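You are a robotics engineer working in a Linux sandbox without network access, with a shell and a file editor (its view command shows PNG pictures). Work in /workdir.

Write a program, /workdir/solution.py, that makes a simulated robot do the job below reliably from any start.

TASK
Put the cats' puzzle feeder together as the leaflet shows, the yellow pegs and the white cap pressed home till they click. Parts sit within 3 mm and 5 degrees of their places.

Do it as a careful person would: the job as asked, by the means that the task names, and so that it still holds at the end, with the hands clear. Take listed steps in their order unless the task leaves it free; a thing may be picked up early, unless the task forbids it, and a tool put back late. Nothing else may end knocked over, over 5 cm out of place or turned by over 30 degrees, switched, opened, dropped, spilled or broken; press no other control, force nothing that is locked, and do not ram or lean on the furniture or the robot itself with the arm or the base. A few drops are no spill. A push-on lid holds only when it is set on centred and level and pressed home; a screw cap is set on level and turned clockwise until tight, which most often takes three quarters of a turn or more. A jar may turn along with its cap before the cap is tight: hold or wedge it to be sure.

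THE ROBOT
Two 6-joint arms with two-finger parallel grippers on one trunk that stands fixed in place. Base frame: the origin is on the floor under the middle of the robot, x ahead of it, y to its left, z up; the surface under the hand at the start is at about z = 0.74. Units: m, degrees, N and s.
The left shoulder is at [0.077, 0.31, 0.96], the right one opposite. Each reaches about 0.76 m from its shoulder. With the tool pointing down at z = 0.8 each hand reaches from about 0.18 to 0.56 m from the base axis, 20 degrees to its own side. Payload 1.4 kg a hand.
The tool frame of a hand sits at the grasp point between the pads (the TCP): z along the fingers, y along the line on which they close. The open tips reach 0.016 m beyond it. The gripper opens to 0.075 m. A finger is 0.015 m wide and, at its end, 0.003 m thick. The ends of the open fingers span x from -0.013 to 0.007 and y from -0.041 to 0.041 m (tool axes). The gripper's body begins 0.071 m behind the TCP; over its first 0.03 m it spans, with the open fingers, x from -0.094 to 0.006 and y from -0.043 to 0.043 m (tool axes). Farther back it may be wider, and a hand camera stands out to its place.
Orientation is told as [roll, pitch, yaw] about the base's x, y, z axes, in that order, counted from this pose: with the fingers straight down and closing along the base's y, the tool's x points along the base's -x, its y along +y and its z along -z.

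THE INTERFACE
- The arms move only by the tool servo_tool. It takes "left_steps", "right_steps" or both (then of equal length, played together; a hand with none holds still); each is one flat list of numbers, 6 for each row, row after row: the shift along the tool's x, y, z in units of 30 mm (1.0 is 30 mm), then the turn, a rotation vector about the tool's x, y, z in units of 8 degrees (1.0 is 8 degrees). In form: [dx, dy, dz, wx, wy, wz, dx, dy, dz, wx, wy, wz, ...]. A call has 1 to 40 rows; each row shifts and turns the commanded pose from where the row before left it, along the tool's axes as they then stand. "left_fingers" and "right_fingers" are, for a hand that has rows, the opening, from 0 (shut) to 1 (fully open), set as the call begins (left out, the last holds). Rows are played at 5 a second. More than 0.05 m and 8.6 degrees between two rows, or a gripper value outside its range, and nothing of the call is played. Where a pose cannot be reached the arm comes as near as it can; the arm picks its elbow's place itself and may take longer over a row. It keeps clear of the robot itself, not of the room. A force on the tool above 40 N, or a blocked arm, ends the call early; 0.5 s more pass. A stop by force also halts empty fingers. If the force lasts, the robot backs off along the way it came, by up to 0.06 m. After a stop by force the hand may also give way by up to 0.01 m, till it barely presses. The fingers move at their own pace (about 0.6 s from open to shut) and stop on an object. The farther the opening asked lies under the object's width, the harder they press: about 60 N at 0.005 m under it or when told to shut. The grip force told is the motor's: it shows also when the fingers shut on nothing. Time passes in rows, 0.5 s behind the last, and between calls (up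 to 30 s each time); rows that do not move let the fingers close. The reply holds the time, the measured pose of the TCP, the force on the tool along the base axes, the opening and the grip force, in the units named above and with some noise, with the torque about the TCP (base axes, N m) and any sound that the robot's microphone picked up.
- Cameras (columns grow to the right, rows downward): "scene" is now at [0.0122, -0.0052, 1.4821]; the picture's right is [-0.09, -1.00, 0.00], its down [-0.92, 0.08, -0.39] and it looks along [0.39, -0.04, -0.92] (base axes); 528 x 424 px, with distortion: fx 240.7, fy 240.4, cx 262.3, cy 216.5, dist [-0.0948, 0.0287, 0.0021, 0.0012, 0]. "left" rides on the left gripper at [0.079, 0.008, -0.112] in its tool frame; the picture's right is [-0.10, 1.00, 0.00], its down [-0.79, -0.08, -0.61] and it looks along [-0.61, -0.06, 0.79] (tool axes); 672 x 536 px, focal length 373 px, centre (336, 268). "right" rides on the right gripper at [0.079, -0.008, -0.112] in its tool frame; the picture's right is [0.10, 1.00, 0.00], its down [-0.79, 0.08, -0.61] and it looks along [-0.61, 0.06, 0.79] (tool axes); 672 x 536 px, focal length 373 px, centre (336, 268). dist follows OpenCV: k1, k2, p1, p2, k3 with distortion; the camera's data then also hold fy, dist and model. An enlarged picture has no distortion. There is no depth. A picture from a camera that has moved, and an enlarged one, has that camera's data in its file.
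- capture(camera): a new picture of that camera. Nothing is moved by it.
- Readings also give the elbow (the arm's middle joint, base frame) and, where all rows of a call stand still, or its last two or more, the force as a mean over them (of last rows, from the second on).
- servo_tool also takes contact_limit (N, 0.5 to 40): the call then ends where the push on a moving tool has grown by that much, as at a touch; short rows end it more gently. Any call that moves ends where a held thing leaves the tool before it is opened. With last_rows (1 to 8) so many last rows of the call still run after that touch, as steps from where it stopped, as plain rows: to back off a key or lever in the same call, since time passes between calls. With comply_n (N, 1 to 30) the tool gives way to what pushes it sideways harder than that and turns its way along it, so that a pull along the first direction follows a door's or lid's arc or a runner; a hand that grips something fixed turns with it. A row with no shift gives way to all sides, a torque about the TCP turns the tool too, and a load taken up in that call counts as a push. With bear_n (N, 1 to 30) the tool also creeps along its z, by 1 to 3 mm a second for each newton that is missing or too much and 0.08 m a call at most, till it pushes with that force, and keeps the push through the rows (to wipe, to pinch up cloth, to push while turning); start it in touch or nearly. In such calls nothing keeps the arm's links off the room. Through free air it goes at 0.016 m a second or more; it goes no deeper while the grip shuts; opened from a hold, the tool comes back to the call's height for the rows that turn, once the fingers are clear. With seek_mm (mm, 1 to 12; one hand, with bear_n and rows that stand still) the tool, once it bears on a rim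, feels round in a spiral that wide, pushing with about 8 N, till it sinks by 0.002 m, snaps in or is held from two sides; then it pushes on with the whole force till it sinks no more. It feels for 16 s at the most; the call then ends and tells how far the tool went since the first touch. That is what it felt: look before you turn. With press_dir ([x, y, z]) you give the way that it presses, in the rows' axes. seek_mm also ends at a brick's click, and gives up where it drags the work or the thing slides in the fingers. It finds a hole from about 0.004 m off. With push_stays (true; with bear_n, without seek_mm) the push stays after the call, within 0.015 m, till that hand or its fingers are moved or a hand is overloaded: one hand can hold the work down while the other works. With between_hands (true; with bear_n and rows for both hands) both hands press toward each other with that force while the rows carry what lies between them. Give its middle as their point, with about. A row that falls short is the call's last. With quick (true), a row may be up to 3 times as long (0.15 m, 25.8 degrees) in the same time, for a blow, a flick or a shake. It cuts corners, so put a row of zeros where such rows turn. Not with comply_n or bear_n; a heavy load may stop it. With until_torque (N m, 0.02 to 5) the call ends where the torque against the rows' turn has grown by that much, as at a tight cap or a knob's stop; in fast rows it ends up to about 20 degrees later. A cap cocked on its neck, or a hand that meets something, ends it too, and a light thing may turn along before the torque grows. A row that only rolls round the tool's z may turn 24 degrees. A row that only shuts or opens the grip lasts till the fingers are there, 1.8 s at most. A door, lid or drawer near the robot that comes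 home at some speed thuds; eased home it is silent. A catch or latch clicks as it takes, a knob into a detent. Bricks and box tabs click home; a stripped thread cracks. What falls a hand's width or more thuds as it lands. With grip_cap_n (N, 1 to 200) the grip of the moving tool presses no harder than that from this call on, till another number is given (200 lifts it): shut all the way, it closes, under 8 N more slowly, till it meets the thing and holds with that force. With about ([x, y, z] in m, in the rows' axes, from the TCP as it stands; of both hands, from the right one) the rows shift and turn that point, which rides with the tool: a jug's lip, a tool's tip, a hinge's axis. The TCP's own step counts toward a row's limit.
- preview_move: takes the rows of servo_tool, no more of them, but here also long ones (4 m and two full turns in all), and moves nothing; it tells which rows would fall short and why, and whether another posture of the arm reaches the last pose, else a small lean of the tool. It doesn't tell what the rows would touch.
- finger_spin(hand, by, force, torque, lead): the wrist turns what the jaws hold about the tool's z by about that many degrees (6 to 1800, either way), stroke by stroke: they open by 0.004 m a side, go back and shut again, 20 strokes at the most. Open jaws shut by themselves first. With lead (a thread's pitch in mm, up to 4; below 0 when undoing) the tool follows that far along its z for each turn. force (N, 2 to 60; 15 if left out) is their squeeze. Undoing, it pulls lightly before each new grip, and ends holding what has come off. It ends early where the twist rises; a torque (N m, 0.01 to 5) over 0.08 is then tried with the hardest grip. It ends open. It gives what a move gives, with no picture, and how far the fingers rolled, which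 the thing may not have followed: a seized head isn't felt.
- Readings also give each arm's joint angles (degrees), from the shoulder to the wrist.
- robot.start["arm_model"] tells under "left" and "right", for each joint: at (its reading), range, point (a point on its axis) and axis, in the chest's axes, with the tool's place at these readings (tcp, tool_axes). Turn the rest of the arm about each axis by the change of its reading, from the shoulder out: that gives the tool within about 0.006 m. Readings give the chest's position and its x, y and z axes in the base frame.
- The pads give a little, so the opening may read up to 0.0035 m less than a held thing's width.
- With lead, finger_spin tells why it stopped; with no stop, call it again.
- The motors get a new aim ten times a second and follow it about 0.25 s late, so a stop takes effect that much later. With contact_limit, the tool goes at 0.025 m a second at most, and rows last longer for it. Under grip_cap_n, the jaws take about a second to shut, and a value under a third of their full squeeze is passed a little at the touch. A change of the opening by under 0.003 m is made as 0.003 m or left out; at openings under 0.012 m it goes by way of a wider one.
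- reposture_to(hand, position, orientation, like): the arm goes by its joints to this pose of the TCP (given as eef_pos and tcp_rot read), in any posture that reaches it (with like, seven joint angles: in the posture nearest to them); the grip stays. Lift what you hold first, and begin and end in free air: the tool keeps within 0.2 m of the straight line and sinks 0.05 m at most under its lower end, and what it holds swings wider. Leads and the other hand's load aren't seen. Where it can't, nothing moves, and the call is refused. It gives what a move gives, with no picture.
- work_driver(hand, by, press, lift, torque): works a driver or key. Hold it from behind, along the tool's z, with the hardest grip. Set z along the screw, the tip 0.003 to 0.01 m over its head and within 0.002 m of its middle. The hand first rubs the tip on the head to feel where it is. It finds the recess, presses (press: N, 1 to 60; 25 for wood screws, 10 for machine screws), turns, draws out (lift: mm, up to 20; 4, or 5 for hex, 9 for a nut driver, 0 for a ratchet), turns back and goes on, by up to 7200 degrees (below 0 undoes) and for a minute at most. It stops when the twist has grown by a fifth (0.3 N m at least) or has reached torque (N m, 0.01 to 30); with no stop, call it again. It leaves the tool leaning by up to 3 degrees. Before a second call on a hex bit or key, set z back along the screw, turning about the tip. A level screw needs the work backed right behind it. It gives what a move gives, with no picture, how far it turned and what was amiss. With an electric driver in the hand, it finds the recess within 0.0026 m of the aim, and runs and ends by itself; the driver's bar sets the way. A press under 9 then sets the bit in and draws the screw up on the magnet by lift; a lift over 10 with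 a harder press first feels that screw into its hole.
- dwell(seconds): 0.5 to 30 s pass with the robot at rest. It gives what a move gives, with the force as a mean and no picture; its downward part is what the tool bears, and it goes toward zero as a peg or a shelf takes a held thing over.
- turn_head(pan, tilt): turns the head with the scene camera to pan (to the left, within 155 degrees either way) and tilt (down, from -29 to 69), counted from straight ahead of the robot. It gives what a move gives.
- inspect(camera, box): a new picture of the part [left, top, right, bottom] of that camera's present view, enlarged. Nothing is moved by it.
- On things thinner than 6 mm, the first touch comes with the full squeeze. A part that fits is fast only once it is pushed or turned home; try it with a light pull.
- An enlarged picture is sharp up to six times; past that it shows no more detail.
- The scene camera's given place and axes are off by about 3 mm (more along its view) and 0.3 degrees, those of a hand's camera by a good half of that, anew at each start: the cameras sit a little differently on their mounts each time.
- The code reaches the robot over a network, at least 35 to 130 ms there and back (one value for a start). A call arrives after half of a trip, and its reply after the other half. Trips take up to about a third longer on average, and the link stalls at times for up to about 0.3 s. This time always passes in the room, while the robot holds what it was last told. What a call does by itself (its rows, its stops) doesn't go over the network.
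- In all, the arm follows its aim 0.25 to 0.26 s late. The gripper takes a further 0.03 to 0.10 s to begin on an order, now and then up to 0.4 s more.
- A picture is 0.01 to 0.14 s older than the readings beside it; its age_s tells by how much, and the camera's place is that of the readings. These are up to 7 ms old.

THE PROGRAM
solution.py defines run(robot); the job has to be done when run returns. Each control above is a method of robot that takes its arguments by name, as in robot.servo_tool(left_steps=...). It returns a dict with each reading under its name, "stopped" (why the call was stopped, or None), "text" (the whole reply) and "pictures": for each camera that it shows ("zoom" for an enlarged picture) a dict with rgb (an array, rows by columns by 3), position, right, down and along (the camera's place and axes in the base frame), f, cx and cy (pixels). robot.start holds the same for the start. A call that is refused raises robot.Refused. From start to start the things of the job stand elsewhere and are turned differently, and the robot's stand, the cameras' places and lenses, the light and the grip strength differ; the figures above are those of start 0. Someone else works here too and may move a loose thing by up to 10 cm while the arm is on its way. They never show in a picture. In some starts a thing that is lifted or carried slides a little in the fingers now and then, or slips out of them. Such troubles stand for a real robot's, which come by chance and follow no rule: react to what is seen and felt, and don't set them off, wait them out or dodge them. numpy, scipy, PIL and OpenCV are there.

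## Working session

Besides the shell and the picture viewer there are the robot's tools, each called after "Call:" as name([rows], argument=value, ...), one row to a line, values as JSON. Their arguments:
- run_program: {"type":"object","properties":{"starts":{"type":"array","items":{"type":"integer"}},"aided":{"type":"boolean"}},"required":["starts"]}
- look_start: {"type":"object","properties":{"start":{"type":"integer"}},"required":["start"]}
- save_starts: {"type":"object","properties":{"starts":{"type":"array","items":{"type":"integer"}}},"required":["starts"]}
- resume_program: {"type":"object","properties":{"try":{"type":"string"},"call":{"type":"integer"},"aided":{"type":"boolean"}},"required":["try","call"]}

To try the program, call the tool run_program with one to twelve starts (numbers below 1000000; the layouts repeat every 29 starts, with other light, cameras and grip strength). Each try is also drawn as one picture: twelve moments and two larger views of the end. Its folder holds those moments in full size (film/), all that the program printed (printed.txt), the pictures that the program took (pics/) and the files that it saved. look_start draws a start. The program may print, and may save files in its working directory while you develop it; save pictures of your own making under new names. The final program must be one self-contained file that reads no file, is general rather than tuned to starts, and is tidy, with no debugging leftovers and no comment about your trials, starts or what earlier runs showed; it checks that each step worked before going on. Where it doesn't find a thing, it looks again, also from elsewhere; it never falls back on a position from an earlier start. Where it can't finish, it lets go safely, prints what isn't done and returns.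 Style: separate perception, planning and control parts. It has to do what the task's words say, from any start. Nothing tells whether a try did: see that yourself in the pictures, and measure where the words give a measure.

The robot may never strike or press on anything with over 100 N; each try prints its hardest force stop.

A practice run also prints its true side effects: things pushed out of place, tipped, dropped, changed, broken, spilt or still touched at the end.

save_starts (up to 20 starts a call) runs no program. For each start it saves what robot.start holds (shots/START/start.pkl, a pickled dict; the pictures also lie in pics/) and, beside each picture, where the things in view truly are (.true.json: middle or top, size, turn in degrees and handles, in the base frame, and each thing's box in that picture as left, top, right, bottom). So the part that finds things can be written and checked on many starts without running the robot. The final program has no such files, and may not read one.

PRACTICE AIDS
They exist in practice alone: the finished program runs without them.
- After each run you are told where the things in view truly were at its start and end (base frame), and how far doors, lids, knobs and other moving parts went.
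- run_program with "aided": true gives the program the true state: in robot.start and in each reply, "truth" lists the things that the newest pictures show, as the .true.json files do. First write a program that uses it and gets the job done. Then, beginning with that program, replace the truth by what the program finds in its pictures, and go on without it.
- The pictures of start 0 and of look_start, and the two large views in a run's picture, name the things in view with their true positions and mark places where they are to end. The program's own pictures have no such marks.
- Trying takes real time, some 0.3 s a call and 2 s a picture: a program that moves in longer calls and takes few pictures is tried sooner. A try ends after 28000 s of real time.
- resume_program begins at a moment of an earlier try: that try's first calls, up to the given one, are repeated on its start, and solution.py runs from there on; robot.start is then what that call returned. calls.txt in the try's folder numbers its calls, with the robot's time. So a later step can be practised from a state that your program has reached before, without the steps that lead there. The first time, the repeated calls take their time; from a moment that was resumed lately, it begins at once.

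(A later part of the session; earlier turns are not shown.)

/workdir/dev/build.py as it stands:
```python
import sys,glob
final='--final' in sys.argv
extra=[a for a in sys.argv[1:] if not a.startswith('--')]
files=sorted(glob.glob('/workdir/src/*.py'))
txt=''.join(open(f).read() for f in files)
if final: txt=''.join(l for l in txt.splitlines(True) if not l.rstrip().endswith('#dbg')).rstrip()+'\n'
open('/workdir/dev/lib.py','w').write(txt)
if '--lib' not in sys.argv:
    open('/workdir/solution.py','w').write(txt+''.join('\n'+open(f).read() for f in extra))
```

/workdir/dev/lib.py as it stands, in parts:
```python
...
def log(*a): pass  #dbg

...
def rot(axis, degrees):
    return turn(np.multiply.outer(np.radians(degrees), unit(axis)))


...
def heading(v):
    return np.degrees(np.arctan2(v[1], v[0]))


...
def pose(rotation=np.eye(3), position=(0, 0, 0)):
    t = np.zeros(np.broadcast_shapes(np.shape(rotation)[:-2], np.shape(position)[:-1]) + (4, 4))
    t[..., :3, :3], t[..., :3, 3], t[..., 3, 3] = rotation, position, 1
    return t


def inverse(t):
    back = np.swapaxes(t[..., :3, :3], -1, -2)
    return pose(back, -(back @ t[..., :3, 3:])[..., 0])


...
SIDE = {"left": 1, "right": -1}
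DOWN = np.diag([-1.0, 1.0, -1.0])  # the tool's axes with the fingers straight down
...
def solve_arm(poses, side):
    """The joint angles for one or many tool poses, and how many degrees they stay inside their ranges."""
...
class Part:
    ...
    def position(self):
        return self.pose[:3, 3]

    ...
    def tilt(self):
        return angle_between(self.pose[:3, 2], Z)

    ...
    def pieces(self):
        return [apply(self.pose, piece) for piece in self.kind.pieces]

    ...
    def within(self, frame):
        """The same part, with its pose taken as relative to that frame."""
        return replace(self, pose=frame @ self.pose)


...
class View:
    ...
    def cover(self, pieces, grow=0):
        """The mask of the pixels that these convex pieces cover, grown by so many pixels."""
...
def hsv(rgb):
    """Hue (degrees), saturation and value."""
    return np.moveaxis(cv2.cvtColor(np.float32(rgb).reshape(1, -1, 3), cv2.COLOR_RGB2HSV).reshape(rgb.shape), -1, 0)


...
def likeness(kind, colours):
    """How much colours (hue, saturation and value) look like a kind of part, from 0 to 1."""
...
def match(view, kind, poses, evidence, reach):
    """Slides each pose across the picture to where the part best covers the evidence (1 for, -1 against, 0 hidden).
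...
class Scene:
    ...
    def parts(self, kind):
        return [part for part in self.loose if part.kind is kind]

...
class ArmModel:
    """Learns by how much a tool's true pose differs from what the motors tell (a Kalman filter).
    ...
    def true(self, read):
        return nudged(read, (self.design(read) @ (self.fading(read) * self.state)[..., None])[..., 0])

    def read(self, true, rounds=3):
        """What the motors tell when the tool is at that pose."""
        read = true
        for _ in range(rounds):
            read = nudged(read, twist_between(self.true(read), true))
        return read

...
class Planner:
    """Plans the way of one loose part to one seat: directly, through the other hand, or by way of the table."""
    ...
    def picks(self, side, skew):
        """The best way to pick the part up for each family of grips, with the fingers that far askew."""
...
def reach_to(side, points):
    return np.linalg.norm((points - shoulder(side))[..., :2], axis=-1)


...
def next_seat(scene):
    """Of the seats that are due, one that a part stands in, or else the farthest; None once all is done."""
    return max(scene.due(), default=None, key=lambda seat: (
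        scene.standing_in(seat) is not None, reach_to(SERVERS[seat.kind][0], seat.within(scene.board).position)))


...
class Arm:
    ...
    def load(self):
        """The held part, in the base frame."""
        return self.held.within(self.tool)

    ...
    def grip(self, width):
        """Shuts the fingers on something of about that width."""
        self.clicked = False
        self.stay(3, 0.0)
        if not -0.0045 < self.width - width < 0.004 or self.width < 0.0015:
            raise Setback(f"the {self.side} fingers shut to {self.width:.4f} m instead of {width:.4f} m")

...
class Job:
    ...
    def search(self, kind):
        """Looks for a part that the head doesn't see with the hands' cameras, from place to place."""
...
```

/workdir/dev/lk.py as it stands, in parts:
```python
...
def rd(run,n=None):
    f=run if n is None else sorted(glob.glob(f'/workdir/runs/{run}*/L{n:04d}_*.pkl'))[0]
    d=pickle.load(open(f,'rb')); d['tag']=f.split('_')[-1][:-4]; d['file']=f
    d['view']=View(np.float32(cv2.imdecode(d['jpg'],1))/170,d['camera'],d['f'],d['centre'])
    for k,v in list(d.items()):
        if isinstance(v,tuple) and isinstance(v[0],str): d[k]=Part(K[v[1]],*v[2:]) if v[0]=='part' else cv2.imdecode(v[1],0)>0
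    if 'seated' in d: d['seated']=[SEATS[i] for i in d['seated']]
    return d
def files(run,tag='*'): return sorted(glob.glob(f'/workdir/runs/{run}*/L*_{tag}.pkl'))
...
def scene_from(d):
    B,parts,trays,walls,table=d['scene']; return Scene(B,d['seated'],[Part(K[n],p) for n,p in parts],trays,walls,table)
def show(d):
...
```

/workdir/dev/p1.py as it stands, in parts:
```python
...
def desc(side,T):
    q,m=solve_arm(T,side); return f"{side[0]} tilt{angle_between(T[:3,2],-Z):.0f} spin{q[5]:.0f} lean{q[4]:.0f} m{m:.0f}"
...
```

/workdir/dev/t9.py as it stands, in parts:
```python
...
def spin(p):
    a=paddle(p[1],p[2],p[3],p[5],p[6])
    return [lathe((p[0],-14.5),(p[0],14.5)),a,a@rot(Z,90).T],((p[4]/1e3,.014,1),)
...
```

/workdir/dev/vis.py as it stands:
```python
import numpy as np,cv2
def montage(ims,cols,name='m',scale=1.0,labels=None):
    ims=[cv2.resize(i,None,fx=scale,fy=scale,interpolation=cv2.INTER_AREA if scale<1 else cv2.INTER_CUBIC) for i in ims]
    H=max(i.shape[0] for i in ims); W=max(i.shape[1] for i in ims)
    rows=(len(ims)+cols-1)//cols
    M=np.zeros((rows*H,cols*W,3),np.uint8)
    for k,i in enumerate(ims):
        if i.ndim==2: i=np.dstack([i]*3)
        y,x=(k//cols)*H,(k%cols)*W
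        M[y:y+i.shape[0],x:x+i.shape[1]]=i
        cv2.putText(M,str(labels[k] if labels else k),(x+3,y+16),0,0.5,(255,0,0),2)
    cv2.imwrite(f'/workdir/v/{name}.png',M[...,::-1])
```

View /workdir/v/m.png

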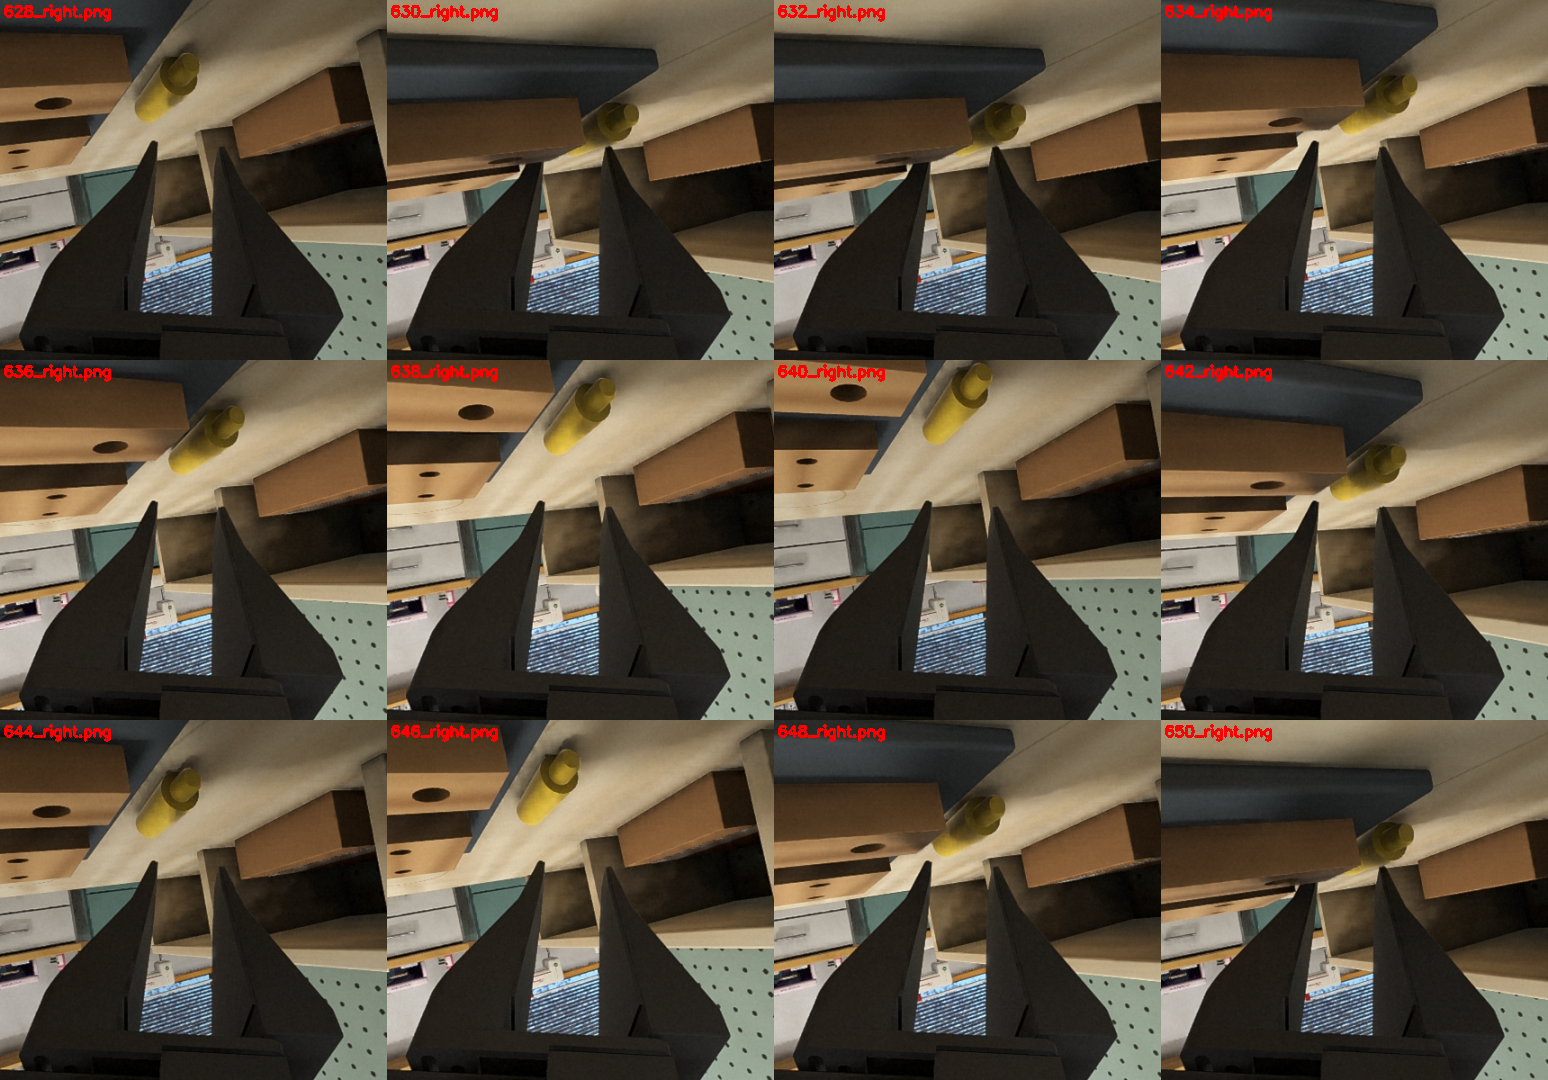

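```bash
cd /workdir/dev; ls ../runs/020_start13/pics | wc -l; ls ../runs/020_start13/pics | sed -n '1,6p'; cat > z2.py <<'E'
from lk import *
import re
np.set_printoptions(precision=1,suppress=True,linewidth=200)
def mount(side):
    s=SIDE[side]; R=np.array([[-.1*s,1,0],[-.79,-.08*s,-.61],[-.61,-.06*s,.79]]).T
    U,_,V=np.linalg.svd(R); return pose(U@V,(.079,.008*s,-.112))
rows=[]
for run in sorted(glob.glob('/workdir/runs/020_*')):
    L=open(run+'/log.txt').read().split('\n')
    for i,l in enumerate(L):
        m=re.match(r'(\d+) PICK (\w+) .* (left|right) r([\d.]+) tilt(\d+) spin(-?\d+) lean(-?\d+) m(-?\d+)',l)
        if not m: continue
        nx=[x for x in L[i+1:i+8]]
        c=next((x for x in nx if ' check ' in x),None); r=next((x for x in nx if ' reached ' in x),None)
        if c is None: continue
        d=np.array(re.search(r'\[(.*?)\]',c)[1].split(),float); sc=float(c.split()[-1])
        rr=np.array(re.search(r'\[(.*?)\|',r)[1].split(),float) if r else np.zeros(3)*np.nan
        n=int(c.split()[0]); T=rd(glob.glob(f'{run}/L{n:04d}_*')[0])['view'].camera@inverse(mount(m[3]))
        q=solve_arm(T,m[3])[0]
        rows.append((q[2],q[1],run[-7:],m[2],m[3][0],m[4],m[5],m[7],d,sc,rr))
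rows.sort(key=lambda r:r[0])
for r in rows[:42]: print(f'{r[0]:.0f} {r[1]:.0f}',*r[2:])
for lo in range(30,150,10):
    s=[r for r in rows if lo<=r[0]<lo+10]
    if s: print(lo,len(s),np.sqrt(np.mean([r[8]**2 for r in s],0)),np.sqrt(np.nanmean([r[10]**2 for r in s],0)))
E
python3 z2.py
```

```text
756
000_left.json
000_left.png
000_right.json
000_right.png
000_scene.json
000_scene.png
14 84 _start0 cup r 0.50 11 0 [-0.9  1.4 -0. ] 0.85 [nan nan nan]
25 76 _start2 peg r 0.44 24 -3 [-1.8 -0.5 -1.2] 0.43 [nan nan nan]
25 76 _start2 peg r 0.54 12 -1 [-1.8 -0.5 -1.2] 0.43 [ 0.3  0.4 -2. ]
28 76 _start2 lid l 0.61 30 1 [0. 0. 0.] 0.0 [nan nan nan]
29 75 _start2 lid l 0.61 30 -2 [ 1.  -0.5  0.4] 0.0 [nan nan nan]
31 72 _start2 tunnel r 0.53 19 18 [-0.1 -2.5  0.1] 0.88 [-0.6 -0.7 -2.6]
31 77 _start4 peg r 0.62 23 -12 [-0.3 -0.8 -0.8] 0.92 [1.4 0.4 1.2]
34 74 _start0 peg r 0.60 33 -17 [ 0.  -2.1  0.6] 0.81 [ 0.  -1.1 -1.1]
34 78 start13 peg r 0.62 48 -42 [-4.1 -0.5 -1.4] 0.13 [nan nan nan]
35 80 start13 peg r 0.62 48 -42 [ 1.6  5.  -2.4] 0.13 [nan nan nan]
35 78 start13 peg r 0.62 48 -42 [-4.  -5.   2.1] 0.12 [nan nan nan]
35 79 start13 peg r 0.62 48 -42 [-1.6  1.  -4.4] 0.25 [nan nan nan]
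35 71 _start2 peg r 0.51 8 -1 [-0.3  0.9 -1.3] 0.95 [ 0.   1.6 -2.3]
36 73 _start2 lid l 0.61 31 -1 [-0.6  0.1  0.8] 0.88 [ 0.6  0.3 -3.5]
37 70 start13 lid l 0.56 21 -2 [-0.3  1.  -0.3] 0.88 [0.5 0.6 0.1]
40 68 _start1 peg r 0.56 19 -0 [ 0.1 -0.4 -0.7] 0.95 [-0.1 -1.1 -2.5]
40 75 start13 peg r 0.62 48 -41 [3.8 3.7 4.3] 0.6 [-11.2  -8.3  -6.4]
41 75 start10 tunnel r 0.71 60 5 [-1.4 -0.4  0.1] 0.95 [ 1.2 -0.4 -2.3]
42 75 start13 peg r 0.62 48 -42 [-4.1  1.1  0.2] 0.16 [nan nan nan]
42 67 _start1 tunnel r 0.51 11 -8 [0.7 3.2 2.1] 0.81 [ 0.2  2.2 -1. ]
42 68 _start4 lid l 0.58 32 20 [-0.1  0.6  0.3] 0.86 [ 0.7  2.1 -1.4]
43 66 start13 cup l 0.56 20 -3 [-0.2  1.  -0.1] 0.98 [-0.8  0.6 -2.8]
43 68 start14 peg r 0.57 23 9 [ 1.3 -0.3 -1.7] 0.95 [ 2.5  3.6 -3.3]
44 68 _start2 peg r 0.47 4 -1 [-0.8 -0.3 -1. ] 0.95 [-0.1  1.1 -1.7]
45 66 _start5 cup l 0.55 19 3 [-0.8  0.4  0.1] 0.97 [ 0.6 -0.7 -1. ]
46 65 _start5 cup l 0.51 10 1 [-2.8  0.5 -0.9] 0.88 [-2.5 -0.3 -6.8]
46 64 _start8 tunnel r 0.55 20 4 [ 0.3  0.4 -0.5] 0.7 [-0.7  0.2 -3.1]
47 64 start14 tunnel r 0.55 20 2 [ 0.8  1.2 -0.2] 0.84 [-0.6 -1.  -3. ]
47 72 start10 tunnel r 0.70 60 4 [-1.2 -0.6  0.3] 0.92 [-0.5 -0.  -0.6]
48 71 start10 tunnel r 0.71 60 3 [-2.  -1.1 -0.6] 0.94 [0.4 0.6 0.4]
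48 63 _start4 cup l 0.55 20 2 [-0.4  0.7 -0. ] 0.98 [-0.2 -0.5  0.5]
48 65 start13 peg r 0.54 20 -2 [-0.1 -0.8 -1.1] 0.95 [ 0.4 -1.1 -2.9]
50 64 _start3 tunnel r 0.56 33 23 [ 0.8 -0.7  0.1] 0.77 [-2.2  1.5 -4.9]
50 63 _start6 lid l 0.52 12 4 [0.1 1.5 0.1] 0.89 [-0.8 -0.2 -1.4]
50 70 start10 tunnel r 0.70 60 5 [-0.5  0.2 -0.7] 0.95 [-0.1 -0.6 -0.7]
51 70 start10 tunnel r 0.70 60 4 [-0.6 -0.2 -0.4] 0.93 [ 0.9 -0.1 -1.2]
51 70 start10 tunnel r 0.70 60 2 [-0.7  0.9 -0.2] 0.93 [ 0.5  0.1 -1.7]
52 70 start10 tunnel r 0.70 60 3 [-0.  -0.4  0.3] 0.95 [ 0.3 -0.9 -0.4]
52 67 _start6 peg r 0.59 30 8 [0.7 2.2 0.4] 0.93 [-0.8 -0.4  1.6]
52 62 start14 lid l 0.50 12 0 [-2.2  0.8  0.1] 0.96 [ 0.7  0.  -1.2]
54 65 _start4 peg r 0.61 34 0 [-0.7 -0.4  0.4] 0.92 [-0.1 -0.2 -1.7]
54 69 start10 tunnel r 0.70 60 1 [-1.1 -0.1 -0.1] 0.94 [ 1.4  0.2 -1.1]
30 10 [2.  2.5 1.9] [0.7 0.9 2.1]
40 19 [1.6 1.3 1.3] [2.9 2.4 3.1]
50 24 [0.8 1.  0.5] [1.1 0.8 1.7]
60 25 [0.5 1.5 0.8] [1.3 0.9 2.7]
70 13 [0.6 0.9 0.5] [0.4 0.7 2. ]
80 18 [0.5 1.  0.7] [0.6 0.8 1.7]
90 9 [0.3 0.7 0.8] [0.8 0.9 1.8]
100 15 [0.5 0.7 0.7] [2.  0.7 3.7]
110 14 [0.6 0.7 0.8] [0.7 0.6 2.1]
120 11 [0.3 0.7 0.7] [0.7 0.7 1.5]
130 12 [0.5 0.6 0.6] [0.8 0.7 2.1]
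140 9 [0.6 0.8 1.2] [0.6 0.7 2.2]
```

```bash
cd /workdir/dev; grep -n -A7 "PICK lid.*r0.61" ../runs/020_start2/log.txt | cut -c1-170 | head -40; cat > z3.py <<'E'
from lk import *
import lib
from p1 import desc
sc=scene_from(rd(sys.argv[1],int(sys.argv[2]))); seat=next_seat(sc); models={h:ArmModel(h) for h in SIDE}
for part in sc.parts(seat.kind):
    pl=Planner(sc,part,seat,models); print(part.position.round(3),round(part.tilt),round(heading(part.pose[:3,2])))
    for skew in (0,-20,20):
        ps=sorted([p for s in SIDE for p in pl.picks(s,skew)],key=lambda p:-p.merit)
        for p in ps[:5]: print('  ',skew,round(p.merit,2),desc(p.side,p.tool),p.grip.family,f'w{p.grip.width*1000:.0f}+{(p.opening-p.grip.width)*1000:.0f}')
E
python3 z3.py 020_start13 578;  python3 z3.py 020_start9 507
```

```text
172:272 PICK lid [631.1 527.9 754.4] t 0.36 merit -0.56 left r0.61 tilt30 spin2 lean1 m4 (0, 0, 7, 0, 9, 0, 9, 30, 0) w15+14 scoop0
173-274   part lid [7.8 10.0 6.8] turn 3.70 score 1.01
174-276   check lid [0.0 0.0 0.0] turn 0.00 score 0.00
175-276 SETBACK the lid has moved
176-277   let go z 54.39
177-287 SURVEY real 533 cpu 68 sim 324 [347.8 2.3] 109.97 seated 5 loose 8 trays 4
178:287 PICK lid [631.1 527.8 754.4] t 0.15 merit -1.19 left r0.61 tilt30 spin-4 lean-2 m4 (0, 0, 7, 0, 9, 0, 9, 30, 0) w15+14 scoop0
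179-289   part lid [8.8 9.9 7.4] turn 3.75 score 1.01
180-291   check lid [1.0 -0.5 0.4] turn 0.11 score 0.00
181-291 SETBACK the lid has moved
182-292   let go z 58.31
183-302 SURVEY real 565 cpu 75 sim 342 [347.8 2.4] 109.97 seated 5 loose 8 trays 4
184:302 PICK lid [630.8 527.9 754.2] t 1.02 merit -1.70 left r0.61 tilt31 spin-1 lean-1 m8 (0, 0, 7, 0, 9, 0, 9, 30, 0) w15+14 scoop0
185-304   part lid [-3.8 5.5 -6.0] turn 0.80 score 1.02
186-306   check lid [-0.6 0.1 0.8] turn 0.32 score 0.88
187-307     go l [3.1 1.0 7.1 | 0.3 -0.7 -0.1] w 29.40
188-308     go l [0.6 0.3 -1.5 | 0.1 0.0 -0.0] w 29.40
189-308   reached l [0.6 0.3 -3.5 | 0.1 -0.4 0.1] along 3.48
190-309   grip 13.70
191-311   held lid [-1.3 -0.1 2.7 | -0.1 0.6 0.3] score 0.90
[ 0.673 -0.264  0.749] 93 -85
   0 -1.41 r tilt30 spin1 lean5 m7 (0, 0, 0, 0, 0, -9, 11, 120, 0) w58+10
   -20 -2.87 r tilt46 spin75 lean39 m9 (0, 0, -9, 0, 9, 0, 13, -50, 0) w16+9
   -20 -3.42 r tilt36 spin73 lean29 m5 (0, 0, -9, 0, 9, 0, 13, -60, 0) w16+9
   -20 -3.55 r tilt46 spin76 lean40 m8 (0, 0, -3, 0, 9, 0, 13, -50, 0) w16+9
   -20 -3.65 r tilt36 spin74 lean29 m5 (0, 0, -3, 0, 9, 0, 13, -60, 0) w16+9
   -20 -3.88 r tilt46 spin77 lean40 m6 (0, 0, 6, 0, 9, 0, 13, -50, 0) w16+9
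   20 -2.87 r tilt39 spin-72 lean-31 m9 (0, 0, 6, 0, 9, 0, 13, 130, 0) w16+9
   20 -3.36 r tilt39 spin-71 lean-30 m8 (0, 0, 17, 0, 9, 0, 13, 130, 0) w15+9
   20 -3.4 r tilt22 spin105 lean-12 m7 (0, 0, 17, 0, 9, 0, 13, -110, 0) w15+9
   20 -3.46 r tilt48 spin-75 lean-42 m9 (0, 0, -9, 0, 9, 0, 13, 140, 0) w16+9
   20 -3.75 r tilt48 spin-74 lean-42 m10 (0, 0, -3, 0, 9, 0, 13, 140, 0) w16+9
[ 0.667 -0.331  0.75 ] 100 51
   0 -1.45 r tilt33 spin57 lean18 m11 (0, 0, 6, 0, 9, 0, 13, 130, 0) w16+9
   0 -1.91 r tilt42 spin57 lean27 m16 (0, 0, 17, 0, 9, 0, 13, 140, 0) w15+9
   0 -2.07 r tilt42 spin58 lean28 m17 (0, 0, 6, 0, 9, 0, 10, 140, 0) w16+7
   0 -2.21 r tilt33 spin60 lean19 m16 (0, 0, -26, 0, 9, 0, 12, 130, 0) w9+8
   0 -2.4 r tilt33 spin60 lean19 m16 (0, 0, -26, 0, 9, 0, 10, 130, 0) w9+6
   -20 -1.23 r tilt40 spin30 lean23 m15 (0, 0, 17, 0, 9, 0, 13, 140, 0) w15+14
   -20 -2.27 r tilt40 spin31 lean24 m16 (0, 0, 6, 0, 9, 0, 13, 140, 0) w16+9
   -20 -2.4 r tilt40 spin31 lean24 m15 (0, 0, 6, 0, 9, 0, 10, 140, 0) w16+9
   -20 -3.21 r tilt33 spin38 lean7 m14 (0, 0, 6, 0, 9, 0, 10, 130, 0) w16+9
   -20 -3.37 r tilt33 spin38 lean6 m15 (0, 0, 6, 0, 9, 0, 13, 130, 0) w16+9
[0.789 0.428 0.75 ] 76 -110
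```

```bash
cd /workdir; cat > dev/y5.py <<'E'
def run(robot):
    np.set_printoptions(precision=1,suppress=True,linewidth=200)
    side='right'
    def rd(r):
        roll,pitch,yaw=r[side+'_tcp_rot']; return pose(rot(Z, yaw) @ rot(Y, pitch) @ rot(X, roll) @ DOWN, r[side + "_eef_pos"])
    def series(n=10):
        out=[];g0=None
        for i in range(n):
            p=robot.capture(camera=side)['pictures'][side]
            g=np.float32(cv2.cvtColor(p['rgb'],cv2.COLOR_RGB2GRAY))[0:220]
            if g0 is None: g0=g; z0=p['position'][2]
            (dx,dy),_=cv2.phaseCorrelate(g0,g,cv2.createHanningWindow(g.shape[::-1],cv2.CV_32F))
            out.append(f"{(p['position'][2]-z0)*1000:.0f}/{dx:.0f},{dy:.0f}")
            t=time.process_time()
            while time.process_time()-t<.05: pass
        print('   ',' '.join(out))
    r=robot.dwell(seconds=.5)
    def step(v,n=1):
        global r_
        T=rd(r); q=robot.servo_tool(**{side+'_steps':[*(T[:3,:3].T@np.array(v)/30/n),0,0,0]*n})
        print(v,rd(q)[:3,3]*1000,q[side+'_joint angles'],q['time'],[l[:90] for l in q['text'].split('\n') if not l.startswith(('left','right','chest','head','time'))]); return q
    step((0,0,25),2)
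    for k in range(4):
        step((0,0,-25),2); series()
        step((-6,0,25),2)
    print(robot.dwell(seconds=.5)['time'])
E
python3 dev/build.py dev/y5.py
```

```text
(no output)
```

Call:
resume_program(try="020_start13", call=579, aided=true)

```text
start 13: the program ran to its end; ended at 657 s after 51 calls; force stops 0; side effects: none; picture: runs/024_start13/film.png
truly, at the start (base frame, m): puzzle board middle [0.434, 0.07, 0.773], turned -19.0 degrees; treat cup middle [0.39, 0.264, 0.758], turned -81.0 degrees; cup lid middle [0.273, 0.347, 0.754], turned 131.0 degrees; treat cup middle [0.541, 0.355, 0.764], turned 27.0 degrees; cup lid middle [0.541, 0.451, 0.76], turned -120.0 degrees; treat cup middle [0.613, 0.335, 0.764], turned -90.0 degrees; cup lid middle [0.613, 0.417, 0.76], turned -90.0 degrees; paw tunnel middle [0.617, -0.395, 0.767], turned 163.0 degrees; paddle spinner middle [0.522, -0.286, 0.76], turned -114.0 degrees; puzzle peg middle [0.442, -0.287, 0.753], turned 38.0 degrees; puzzle peg middle [0.671, -0.263, 0.747], turned 2.0 degrees; puzzle peg middle [0.586, -0.208, 0.753], turned -89.0 degrees; puzzle peg middle [0.448, -0.357, 0.753], turned -64.0 degrees; axle cap middle [0.435, -0.32, 0.755], turned 0.0 degrees; cup board middle [0.53, 0.375, 0.743], turned -90.0 degrees; spinner board middle [0.53, -0.285, 0.75], turned -90.0 degrees
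truly, at the end (base frame, m): puzzle board middle [0.415, 0.065, 0.773], turned -27.0 degrees; treat cup middle [0.52, 0.073, 0.77], turned -114.0 degrees; cup lid middle [0.44, 0.114, 0.795], turned 30.0 degrees; treat cup middle [0.44, 0.113, 0.77], turned -14.0 degrees; cup lid middle [0.52, 0.073, 0.795], turned -137.0 degrees; treat cup middle [0.36, 0.154, 0.77], turned -115.0 degrees; cup lid middle [0.359, 0.154, 0.795], turned -145.0 degrees; paw tunnel middle [0.304, 0.067, 0.784], turned 153.0 degrees; paddle spinner middle [0.522, -0.286, 0.76], turned -114.0 degrees; puzzle peg middle [0.426, 0.034, 0.783], turned -51.0 degrees; puzzle peg middle [0.671, -0.263, 0.747], turned 2.0 degrees; puzzle peg middle [0.357, 0.011, 0.783], turned -99.0 degrees; puzzle peg middle [0.403, -0.012, 0.783], turned -40.0 degrees; axle cap middle [0.435, -0.32, 0.755], turned 0.0 degrees; spinner board middle [0.53, -0.285, 0.75], turned -90.0 degrees; kraft card bundle middle [0.85, -0.31, 0.757], turned -88.0 degrees
(0, 0, 25) [ 664.5 -249.6  817.6] [12.8, 78.9, 0.0, 20.5, 59.8, 133.8, 76.7] 641.7 []
(0, 0, -25) [ 674.2 -246.7  816. ] [12.8, 74.6, 0.0, 30.6, 50.1, 133.9, 76.9] 642.6 []
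    0/0,0 0/7,8 -4/8,12 -4/-2,1 -1/-16,-10 -1/-20,-14 -1/-20,-14 -1/-20,-14 -1/-20,-14 -1/-20,-14
(-6, 0, 25) [ 661.2 -248.4  821.2] [12.9, 72.5, 0.0, 32.8, 53.0, 133.9, 77.1] 645.1 []
(0, 0, -25) [ 665.2 -249.9  808. ] [12.7, 72.5, 0.0, 36.3, 48.2, 133.9, 77.1] 646.1 []
    0/0,0 1/1,1 1/1,1 1/1,1 1/1,1 1/1,1 1/1,1 1/1,1 1/1,1 1/1,1
(-6, 0, 25) [ 657.6 -249.1  825.4] [13.0, 69.0, 0.0, 39.0, 49.7, 133.9, 77.2] 648.5 []
(0, 0, -25) [ 658.8 -247.3  807.5] [13.1, 69.8, 0.0, 41.7, 45.8, 134.0, 77.4] 649.6 []
    0/0,0 0/1,1 0/1,1 0/1,1 0/1,1 0/1,1 0/1,1 0/1,1 0/1,1 0/1,1
(-6, 0, 25) [ 652.6 -248.5  825.9] [13.1, 66.3, 0.0, 44.4, 46.8, 134.0, 77.4] 652.0 []
(0, 0, -25) [ 653.6 -247.6  807. ] [13.2, 67.7, 0.0, 46.0, 43.7, 134.0, 77.5] 653.0 []
    0/0,0 0/0,1 0/0,1 0/0,1 -0/0,1 -0/0,1 -0/0,1 -0/0,1 -0/0,1 -0/0,1
(-6, 0, 25) [ 645.4 -249.7  824.3] [13.2, 64.2, 0.0, 48.7, 45.2, 134.1, 77.7] 655.4 []
656.5
```

```bash
cd /workdir/dev; cat > z4.py <<'E'
from lk import *
import json
im=np.full((900,1300,3),255,np.uint8)
out=[]
for s in range(15):
    th={}
    for f in glob.glob(f'/workdir/shots/{s}/pics/*.true.json'):
        j=json.load(open(f))
        if s==0 and 'scene' in f: print(str(j)[:400])
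        for t in (j if isinstance(j,list) else j.get('things',j.get('truth'))):
            p=t.get('middle') or t.get('top') or t.get('centre') or [v for k,v in t.items() if 'middle' in k or 'top' in k][0]
            th[(t['name'],tuple(np.round(p,2)))]=(t,np.array(p))
    tray=[v for k,v in th.items() if k[0]=='spinner board']
    txt=f'{s} tray '+(str(tray[0][1][:2].round(2)) if tray else '?')+' far: '
    for k,(t,p) in th.items():
        if k[0] in('puzzle peg','paw tunnel','paddle spinner','axle cap','treat cup','cup lid'):
            r=min(reach_to(h,p) for h in SIDE)
            if r>.555: txt+=f"{k[0].split()[-1]}({p[0]:.2f},{p[1]:.2f}) r{r:.2f}; "
    print(txt)
E
python3 z4.py
```

```text
{'time_s': 0.0, 'things': [{'name': 'puzzle board', 'centre': [0.49, -0.049, 0.773], 'size': [0.3, 0.2, 0.066], 'yaw': -135.0, 'tilt': 0, 'foot_top_z': [0.74, 0.806], 'box': [211, 135, 313, 219]}, {'name': 'treat cup', 'centre': [0.461, 0.209, 0.764], 'size': [0.046, 0.046, 0.036], 'yaw': -170.0, 'tilt': 0, 'foot_top_z': [0.746, 0.782], 'box': [181, 177, 197, 194]}, {'name': 'cup lid', 'centre': [
0 tray [ 0.53 -0.38] far: tunnel(0.61,-0.42) r0.56; peg(0.66,-0.33) r0.60; peg(0.66,-0.36) r0.60; 
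1 tray [ 0.54 -0.3 ] far: lid(0.59,0.51) r0.57; peg(0.65,-0.28) r0.59; 
2 tray [ 0.53 -0.28] far: lid(0.63,0.52) r0.61; 
3 tray [ 0.53 -0.34] far: tunnel(0.61,-0.42) r0.57; 
4 tray [ 0.53 -0.28] far: lid(0.63,0.44) r0.59; peg(0.69,-0.31) r0.63; peg(0.66,-0.26) r0.60; 
5 tray [ 0.53 -0.28] far: lid(0.62,0.51) r0.60; tunnel(0.65,-0.38) r0.59; 
6 tray [ 0.53 -0.28] far: peg(0.64,-0.40) r0.59; 
7 tray [ 0.54 -0.4 ] far: cup(0.62,0.25) r0.56; tunnel(0.62,-0.42) r0.57; peg(0.66,-0.49) r0.63; peg(0.64,-0.36) r0.58; 
8 tray [ 0.53 -0.34] far: cup(0.62,0.33) r0.56; lid(0.63,0.42) r0.58; peg(0.62,-0.20) r0.57; 
9 tray [ 0.53 -0.38] far: tunnel(0.70,-0.39) r0.65; peg(0.68,-0.45) r0.64; peg(0.66,-0.33) r0.60; 
10 tray [ 0.58 -0.44] far: cup(0.66,0.18) r0.61; tunnel(0.70,-0.56) r0.70; peg(0.69,-0.41) r0.64; peg(0.64,-0.41) r0.60; peg(0.72,-0.36) r0.67; 
11 tray [ 0.58 -0.44] far: cup(0.66,0.18) r0.61; lid(0.68,0.32) r0.62; tunnel(0.70,-0.53) r0.68; 
12 tray [ 0.53 -0.38] far: cup(0.60,0.41) r0.56; peg(0.69,-0.33) r0.63; 
13 tray [ 0.53 -0.28] far: lid(0.61,0.42) r0.57; tunnel(0.62,-0.40) r0.57; peg(0.67,-0.26) r0.61; 
14 tray [ 0.53 -0.29] far: cup(0.60,0.42) r0.56; 
```

```bash
cd /workdir/dev; grep -E "PICK tunnel|shut to" ../runs/020_start10/log.txt | cut -c1-170 | head -8; grep -A7 -m1 "PICK tunnel" ../runs/020_start10/log.txt | cut -c1-150; python3 - <<'E'
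from lk import *
r='020_start10'
import re
n=int(re.search(r'(\d+) PICK tunnel',open(f'/workdir/runs/{r}/log.txt').read())[1])
fs=[f for f in files(r) if int(f.split('/L')[1][:4])>=n][:3]
ims=[show(rd(fs[0]))[60:520,1100:1750]]+[show(rd(f)) for f in fs[1:]]
montage(ims,3,scale=.85)
E
```

```text
378 PICK tunnel [703.5 -568.9 767.7] t 90.51 merit -2.05 right r0.70 tilt60 spin0 lean1 m13 (12, -21, 24, -4, 0, -7, 10, -150, 0) w3+14 scoop0
385 SETBACK the right fingers shut to 0.0088 m instead of 0.0033 m
397 PICK tunnel [703.2 -571.2 767.9] t 90.49 merit -2.63 right r0.70 tilt60 spin1 lean2 m13 (12, -21, 24, -4, 0, -7, 10, -150, 0) w3+14 scoop0
404 SETBACK the right fingers shut to 0.0086 m instead of 0.0033 m
416 PICK tunnel [702.5 -573.7 767.8] t 90.46 merit -3.54 right r0.70 tilt60 spin1 lean2 m12 (-12, 21, 24, 4, 0, -7, 10, 90, 0) w3+14 scoop0
423 SETBACK the right fingers shut to 0.0097 m instead of 0.0033 m
435 PICK tunnel [702.3 -574.3 767.6] t 90.29 merit -4.05 right r0.70 tilt60 spin3 lean5 m12 (12, -21, 24, -4, 0, -7, 10, -150, 0) w3+14 scoop0
442 SETBACK the right fingers shut to 0.0081 m instead of 0.0033 m
378 PICK tunnel [703.5 -568.9 767.7] t 90.51 merit -2.05 right r0.70 tilt60 spin0 lean1 m13 (12, -21, 24, -4, 0, -7, 10, -150, 0) w3+14 scoop0
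380   part tunnel [-3.9 -3.6 0.0] turn 2.66 score 0.99
382   check tunnel [-1.1 -0.1 -0.1] turn 0.85 score 0.94
383     go r [0.4 -0.8 -1.5 | -0.1 -0.1 0.0] w 17.60
384     go r [1.4 0.2 0.9 | -0.1 -0.1 0.0] w 17.60
384   reached r [1.4 0.2 -1.1 | -0.4 -0.4 -0.2] along 1.11
385 SETBACK the right fingers shut to 0.0088 m instead of 0.0033 m
386   let go z 52.82
```

View /workdir/v/m.png

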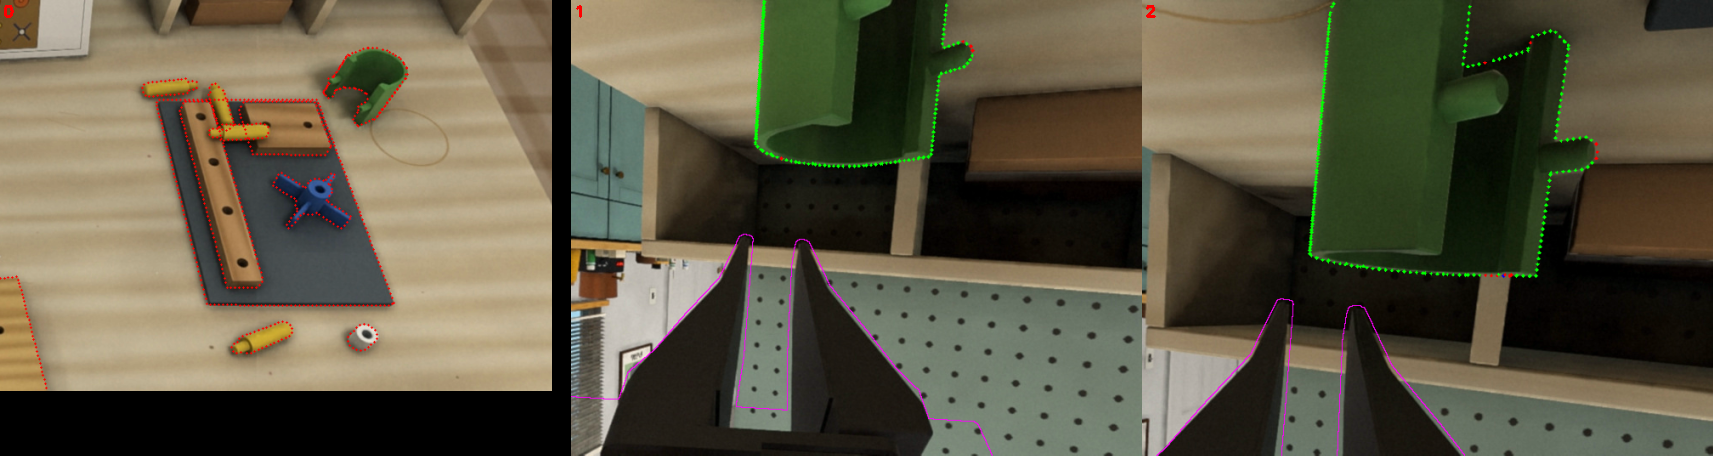

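```bash
cd /workdir/dev; grep -E "SURVEY|SETBACK|PICK|finish" ../runs/020_start5/log.txt | grep -v "as much"| cut -c1-130 | sed -n '9,22p'; python3 - <<'E'
from lk import *
r='020_start5'
fs=files(r,'survey')
for f in fs[3:8]:
    d=rd(f); v=d['view']; sc=scene_from(d); col=hsv(v.rgb)
    nearer=v.cover([]); o=[]
    for seat in sorted(d['seated'], key=lambda s: np.linalg.norm(s.within(sc.board).position - v.eye)):
        sh=v.cover(seat.within(sc.board).pieces())&~nearer; nearer|=sh
        o.append((seat.kind.name,int(sh.sum()),round(float(likeness(seat.kind,col[:,sh]).mean()),2),np.median(col[:,sh],1).round(2)))
    print(f[-16:],o)
d=rd(fs[5]); sc=scene_from(d)
montage([show(d)],1,scale=.8)
E
```

```text
156 PICK cup [324.6 294.3 757.9] t 0.39 merit -0.00 left r0.26 tilt10 spin0 lean0 m39 (0, 0, 8, 0, 9, 0, 8, 10, 0) w46+14 scoop0
184 finish cup [-0.1 0.1 -0.4] 0.44 0.93
194 SURVEY real 387 cpu 65 sim 238 [342.2 24.4] -110.45 seated 2 loose 10 trays 4
194 PICK cup [616.6 329.2 763.9] t 0.88 merit -0.04 left r0.55 tilt19 spin11 lean3 m10 (0, 0, 8, 0, 9, 0, 8, 20, 0) w46+14 scoop0
224 finish cup [-0.1 -0.1 -0.2] 0.42 0.95
234 SURVEY real 464 cpu 75 sim 280 [342.2 24.4] -110.42 seated 3 loose 9 trays 4
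234 PICK lid [534.2 369.8 761.0] t 0.61 merit -0.00 left r0.48 tilt11 spin-1 lean0 m23 (0, 0, 7, 0, 9, 0, 9, 10, 0) w15+14 scoop0
275 finish lid [1.1 -0.3 -0.5] 1.57 0.95
284 SURVEY real 550 cpu 85 sim 331 [342.2 24.4] -110.44 seated 2 loose 8 trays 4
294 SURVEY real 580 cpu 95 sim 340 [343.1 25.9] -110.44 seated 2 loose 8 trays 4
304 SURVEY real 608 cpu 105 sim 352 [341.1 23.3] -110.43 seated 2 loose 8 trays 4
334 SETBACK no cup is to be seen
344 SURVEY real 676 cpu 115 sim 404 [342.1 24.4] -110.44 seated 2 loose 8 trays 4
354 SURVEY real 700 cpu 124 sim 414 [343.0 25.9] -110.42 seated 2 loose 8 trays 4
L0117_survey.pkl []
L0156_survey.pkl [('cup', 4412, 0.76, array([170.  ,   0.53,   0.3 ], dtype=float32))]
L0194_survey.pkl [('cup', 4408, 0.76, array([170.  ,   0.53,   0.29], dtype=float32)), ('cup', 4225, 0.77, array([170.  ,   0.55,   0.29], dtype=float32))]
L0234_survey.pkl [('cup', 4413, 0.76, array([170.  ,   0.53,   0.3 ], dtype=float32)), ('cup', 4230, 0.77, array([170.  ,   0.55,   0.29], dtype=float32)), ('cup', 4104, 0.77, array([170.  ,   0.56,   0.3 ], dtype=float32))]
L0284_survey.pkl [('lid', 3531, 0.22, array([31.03,  0.71,  0.72], dtype=float32)), ('cup', 1157, 0.14, array([70.  ,  0.34,  0.33], dtype=float32)), ('cup', 4227, 0.77, array([170.  ,   0.55,   0.29], dtype=float32)), ('cup', 4104, 0.77, array([170.  ,   0.56,   0.3 ], dtype=float32))]
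```

View /workdir/v/m.png

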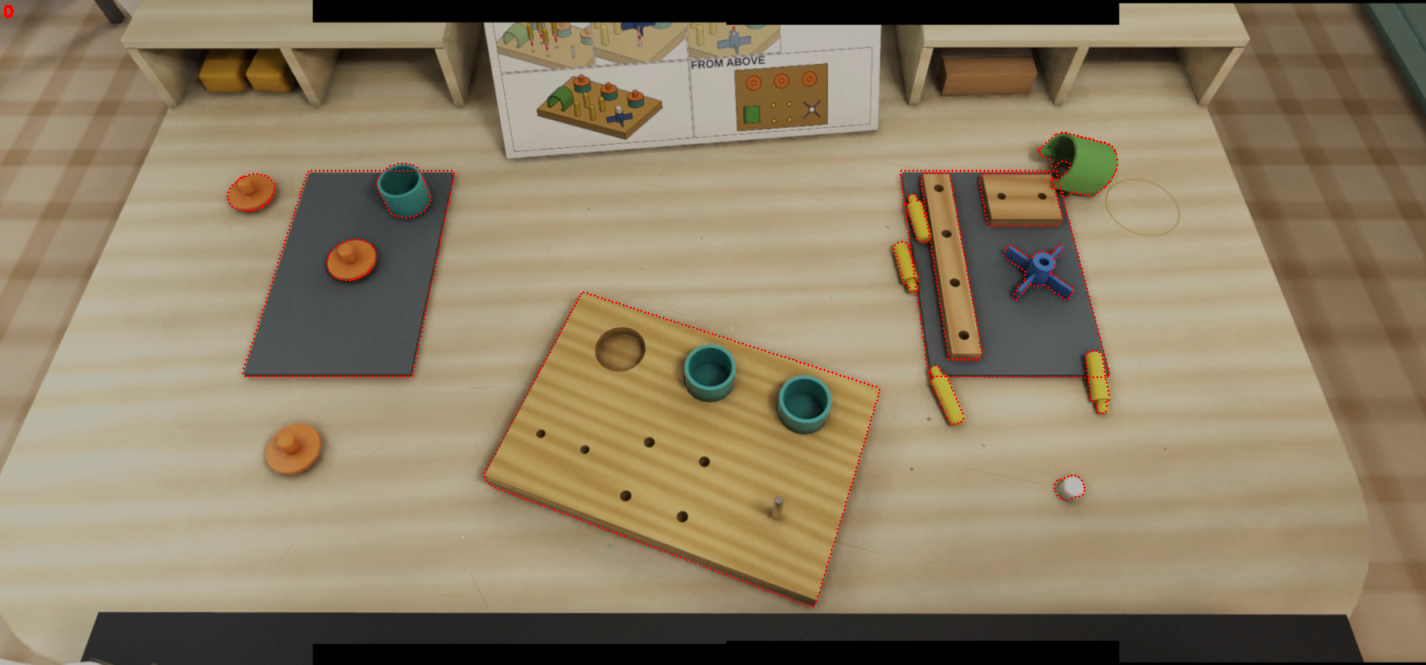

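```bash
cd /workdir; sed -n 1,150p src/d_vision.py
```

```text
# ======================================================================================================================
# Perception: pictures, colours and edges
# ======================================================================================================================

TABLE_COLOUR = np.array([0.70, 0.64, 0.515])  # the table's wood under neutral light


@dataclass(eq=False)
class View:
    """A picture without distortion (colours from 0 to 1), with its camera's pose, focal length and centre."""
    rgb: np.ndarray
    camera: np.ndarray
    f: float
    centre: np.ndarray

    @classmethod
    def of(cls, picture, camera, gains=(1, 1, 1)):
        rgb = cv2.GaussianBlur(picture["rgb"].astype(np.float32) * np.float32(gains) / 255, (0, 0), 0.6)
        return cls(rgb, camera, picture["f"], np.array([picture["cx"], picture["cy"]]) - 0.5)

    @property
    def size(self):
        return np.array(self.rgb.shape[1::-1])

    @property
    def eye(self):
        return self.camera[:3, 3]

    def local(self, points):
        return (np.asarray(points, float) - self.eye) @ self.camera[:3, :3]

    def project(self, points):
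        q = self.local(points)
        return self.centre + self.f * q[..., :2] / np.maximum(q[..., 2:], 0.004)

    def scale(self, point):
        """Pixels per metre at a point."""
        return self.f / max(self.local(point)[2], 0.02)

    def rays(self, pixels):
        xy = (np.asarray(pixels, float) - self.centre) / self.f
        return np.concatenate([xy, np.ones_like(xy[..., :1])], -1) @ self.camera[:3, :3].T

    def on_level(self, pixels, z):
        """Where the rays through these pixels meet the level z."""
        rays = self.rays(pixels)
        return self.eye + rays * ((z - self.eye[2]) / rays[..., 2:])

    def inside(self, pixels, border=0):
        return np.all((pixels >= border) & (pixels <= self.size - 1 - border), -1)

    def colours(self, pixels):
        grid = np.float32(pixels).reshape(-1, pixels.shape[-2], 2)
        return cv2.remap(self.rgb, grid, None, cv2.INTER_LINEAR, borderMode=cv2.BORDER_REPLICATE).reshape(
            *pixels.shape[:-1], 3)

    def cover(self, pieces, grow=0):
        """The mask of the pixels that these convex pieces cover, grown by so many pixels."""
        mask = np.zeros(self.size[::-1], np.uint8)
        for piece in pieces:
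            if self.local(piece)[:, 2].max() > 0.02:
                hull = cv2.convexHull(np.int32(np.clip(self.project(piece), -2e4, 2e4) * 8))
                cv2.fillConvexPoly(mask, hull, 1, shift=3)
                if grow:
                    cv2.polylines(mask, [hull], True, 1, 2 * int(round(grow)) + 1, shift=3)
        return mask > 0

    def lookup(self, mask, pixels):
        """A mask's values at pixels; what lies outside the picture counts as set."""
        x, y = np.moveaxis(np.clip(np.rint(pixels).astype(int), 0, self.size - 1), -1, 0)
        return mask[y, x] | ~self.inside(pixels)

    def crop(self, point, radius):
        """The part of the view round a point, and its window in the picture."""
        middle, half = self.project(point), radius * self.scale(point)
        low = np.clip(np.floor(middle - half), 0, self.size - 8).astype(int)
        high = np.clip(np.ceil(middle + half), low + 8, self.size).astype(int)
        window = np.s_[low[1]:high[1], low[0]:high[0]]
        return View(self.rgb[window], self.camera, self.f, self.centre - low), window

    def ground(self, z):
        """Where each pixel's ray meets the level z."""
        return self.on_level(np.stack(np.meshgrid(*map(np.arange, self.size)), -1), z)


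def camera_pose(picture):
    return pose(np.stack([picture["right"], picture["down"], picture["along"]], 1), picture["position"])


def stitch(tiles, f=1100):
    """One picture from enlarged tiles of one camera."""
    lows = np.array([(-t["cx"] / t["f"], -t["cy"] / t["f"]) for t in tiles])
    highs = lows + [np.array(t["rgb"].shape[1::-1]) / t["f"] for t in tiles]
    centre, (width, height) = -lows.min(0) * f, ((highs.max(0) - lows.min(0)) * f).astype(int)
    rgb = np.zeros((height, width, 3), np.uint8)
    for tile, low in zip(tiles, lows):
        placing = np.c_[np.eye(2) * f / tile["f"], centre + low * f]
        cv2.warpAffine(tile["rgb"], placing, (width, height), rgb, cv2.INTER_LINEAR, cv2.BORDER_TRANSPARENT)
    return dict(tiles[0], rgb=rgb, f=f, cx=centre[0], cy=centre[1])


def white_balance(pixels):
    """The gains that give the table's wood, which most of these pixels show, its neutral colour."""
    pixels = pixels[pixels.sum(1) >= np.percentile(pixels.sum(1), 25)].astype(float) + 0.004
    return TABLE_COLOUR / np.median(pixels / pixels[:, :1], 0) / np.median(pixels[:, 0])


def hsv(rgb):
    """Hue (degrees), saturation and value."""
    return np.moveaxis(cv2.cvtColor(np.float32(rgb).reshape(1, -1, 3), cv2.COLOR_RGB2HSV).reshape(rgb.shape), -1, 0)


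def hue_near(hue, middle, tolerance):
    return ramp(np.abs(wrap(hue - middle)), tolerance + 2, tolerance - 2)


def likeness(kind, colours):
    """How much colours (hue, saturation and value) look like a kind of part, from 0 to 1."""
    hue, saturation, value = colours
    if kind.colour is None:
        return ramp(saturation, 0.23, 0.13) * ramp(value, 0.42, 0.52)
    middle, tolerance, least = kind.colour
    like = hue_near(hue, middle, tolerance) * ramp(saturation, least - 0.08, least + 0.08)
    if kind is CUP:  # its glossy wall mirrors the wood
        like = np.maximum(like, hue_near(hue, 150, 35) * ramp(saturation, 0.16, 0.26) * ramp(hue, 100, 150))
    if kind is PEG:  # in the shade it turns toward orange, and stays stronger than any wood
        like = np.maximum(like, hue_near(hue, 43, 9) * ramp(saturation, 0.68, 0.76))
    return like * ramp(value, 0.03, 0.07)


@dataclass
class Edges:
    """Points on a model's edges, their normals in a picture, and how far off the picture's edges were found."""
    view: View
    points: np.ndarray
    normals: np.ndarray
    offsets: np.ndarray
    weights: np.ndarray
    outer: np.ndarray  # which of them bound the thing against its background
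    trust: float = 1.0  # how much they count in a fit

    def jacobian(self, origin):
        """The change of the points' places along their normals for a twist about the origin."""
        x, y, z = self.view.local(self.points).T
        nx, ny = self.normals.T
        g = (self.view.f / z)[:, None] * np.c_[nx, ny, -(nx * x + ny * y) / z] @ self.view.camera[:3, :3].T
        return np.c_[g, np.cross(self.points - origin, g)]

    def agreement(self, tolerance):
        """How many of the points have an edge close by."""
```

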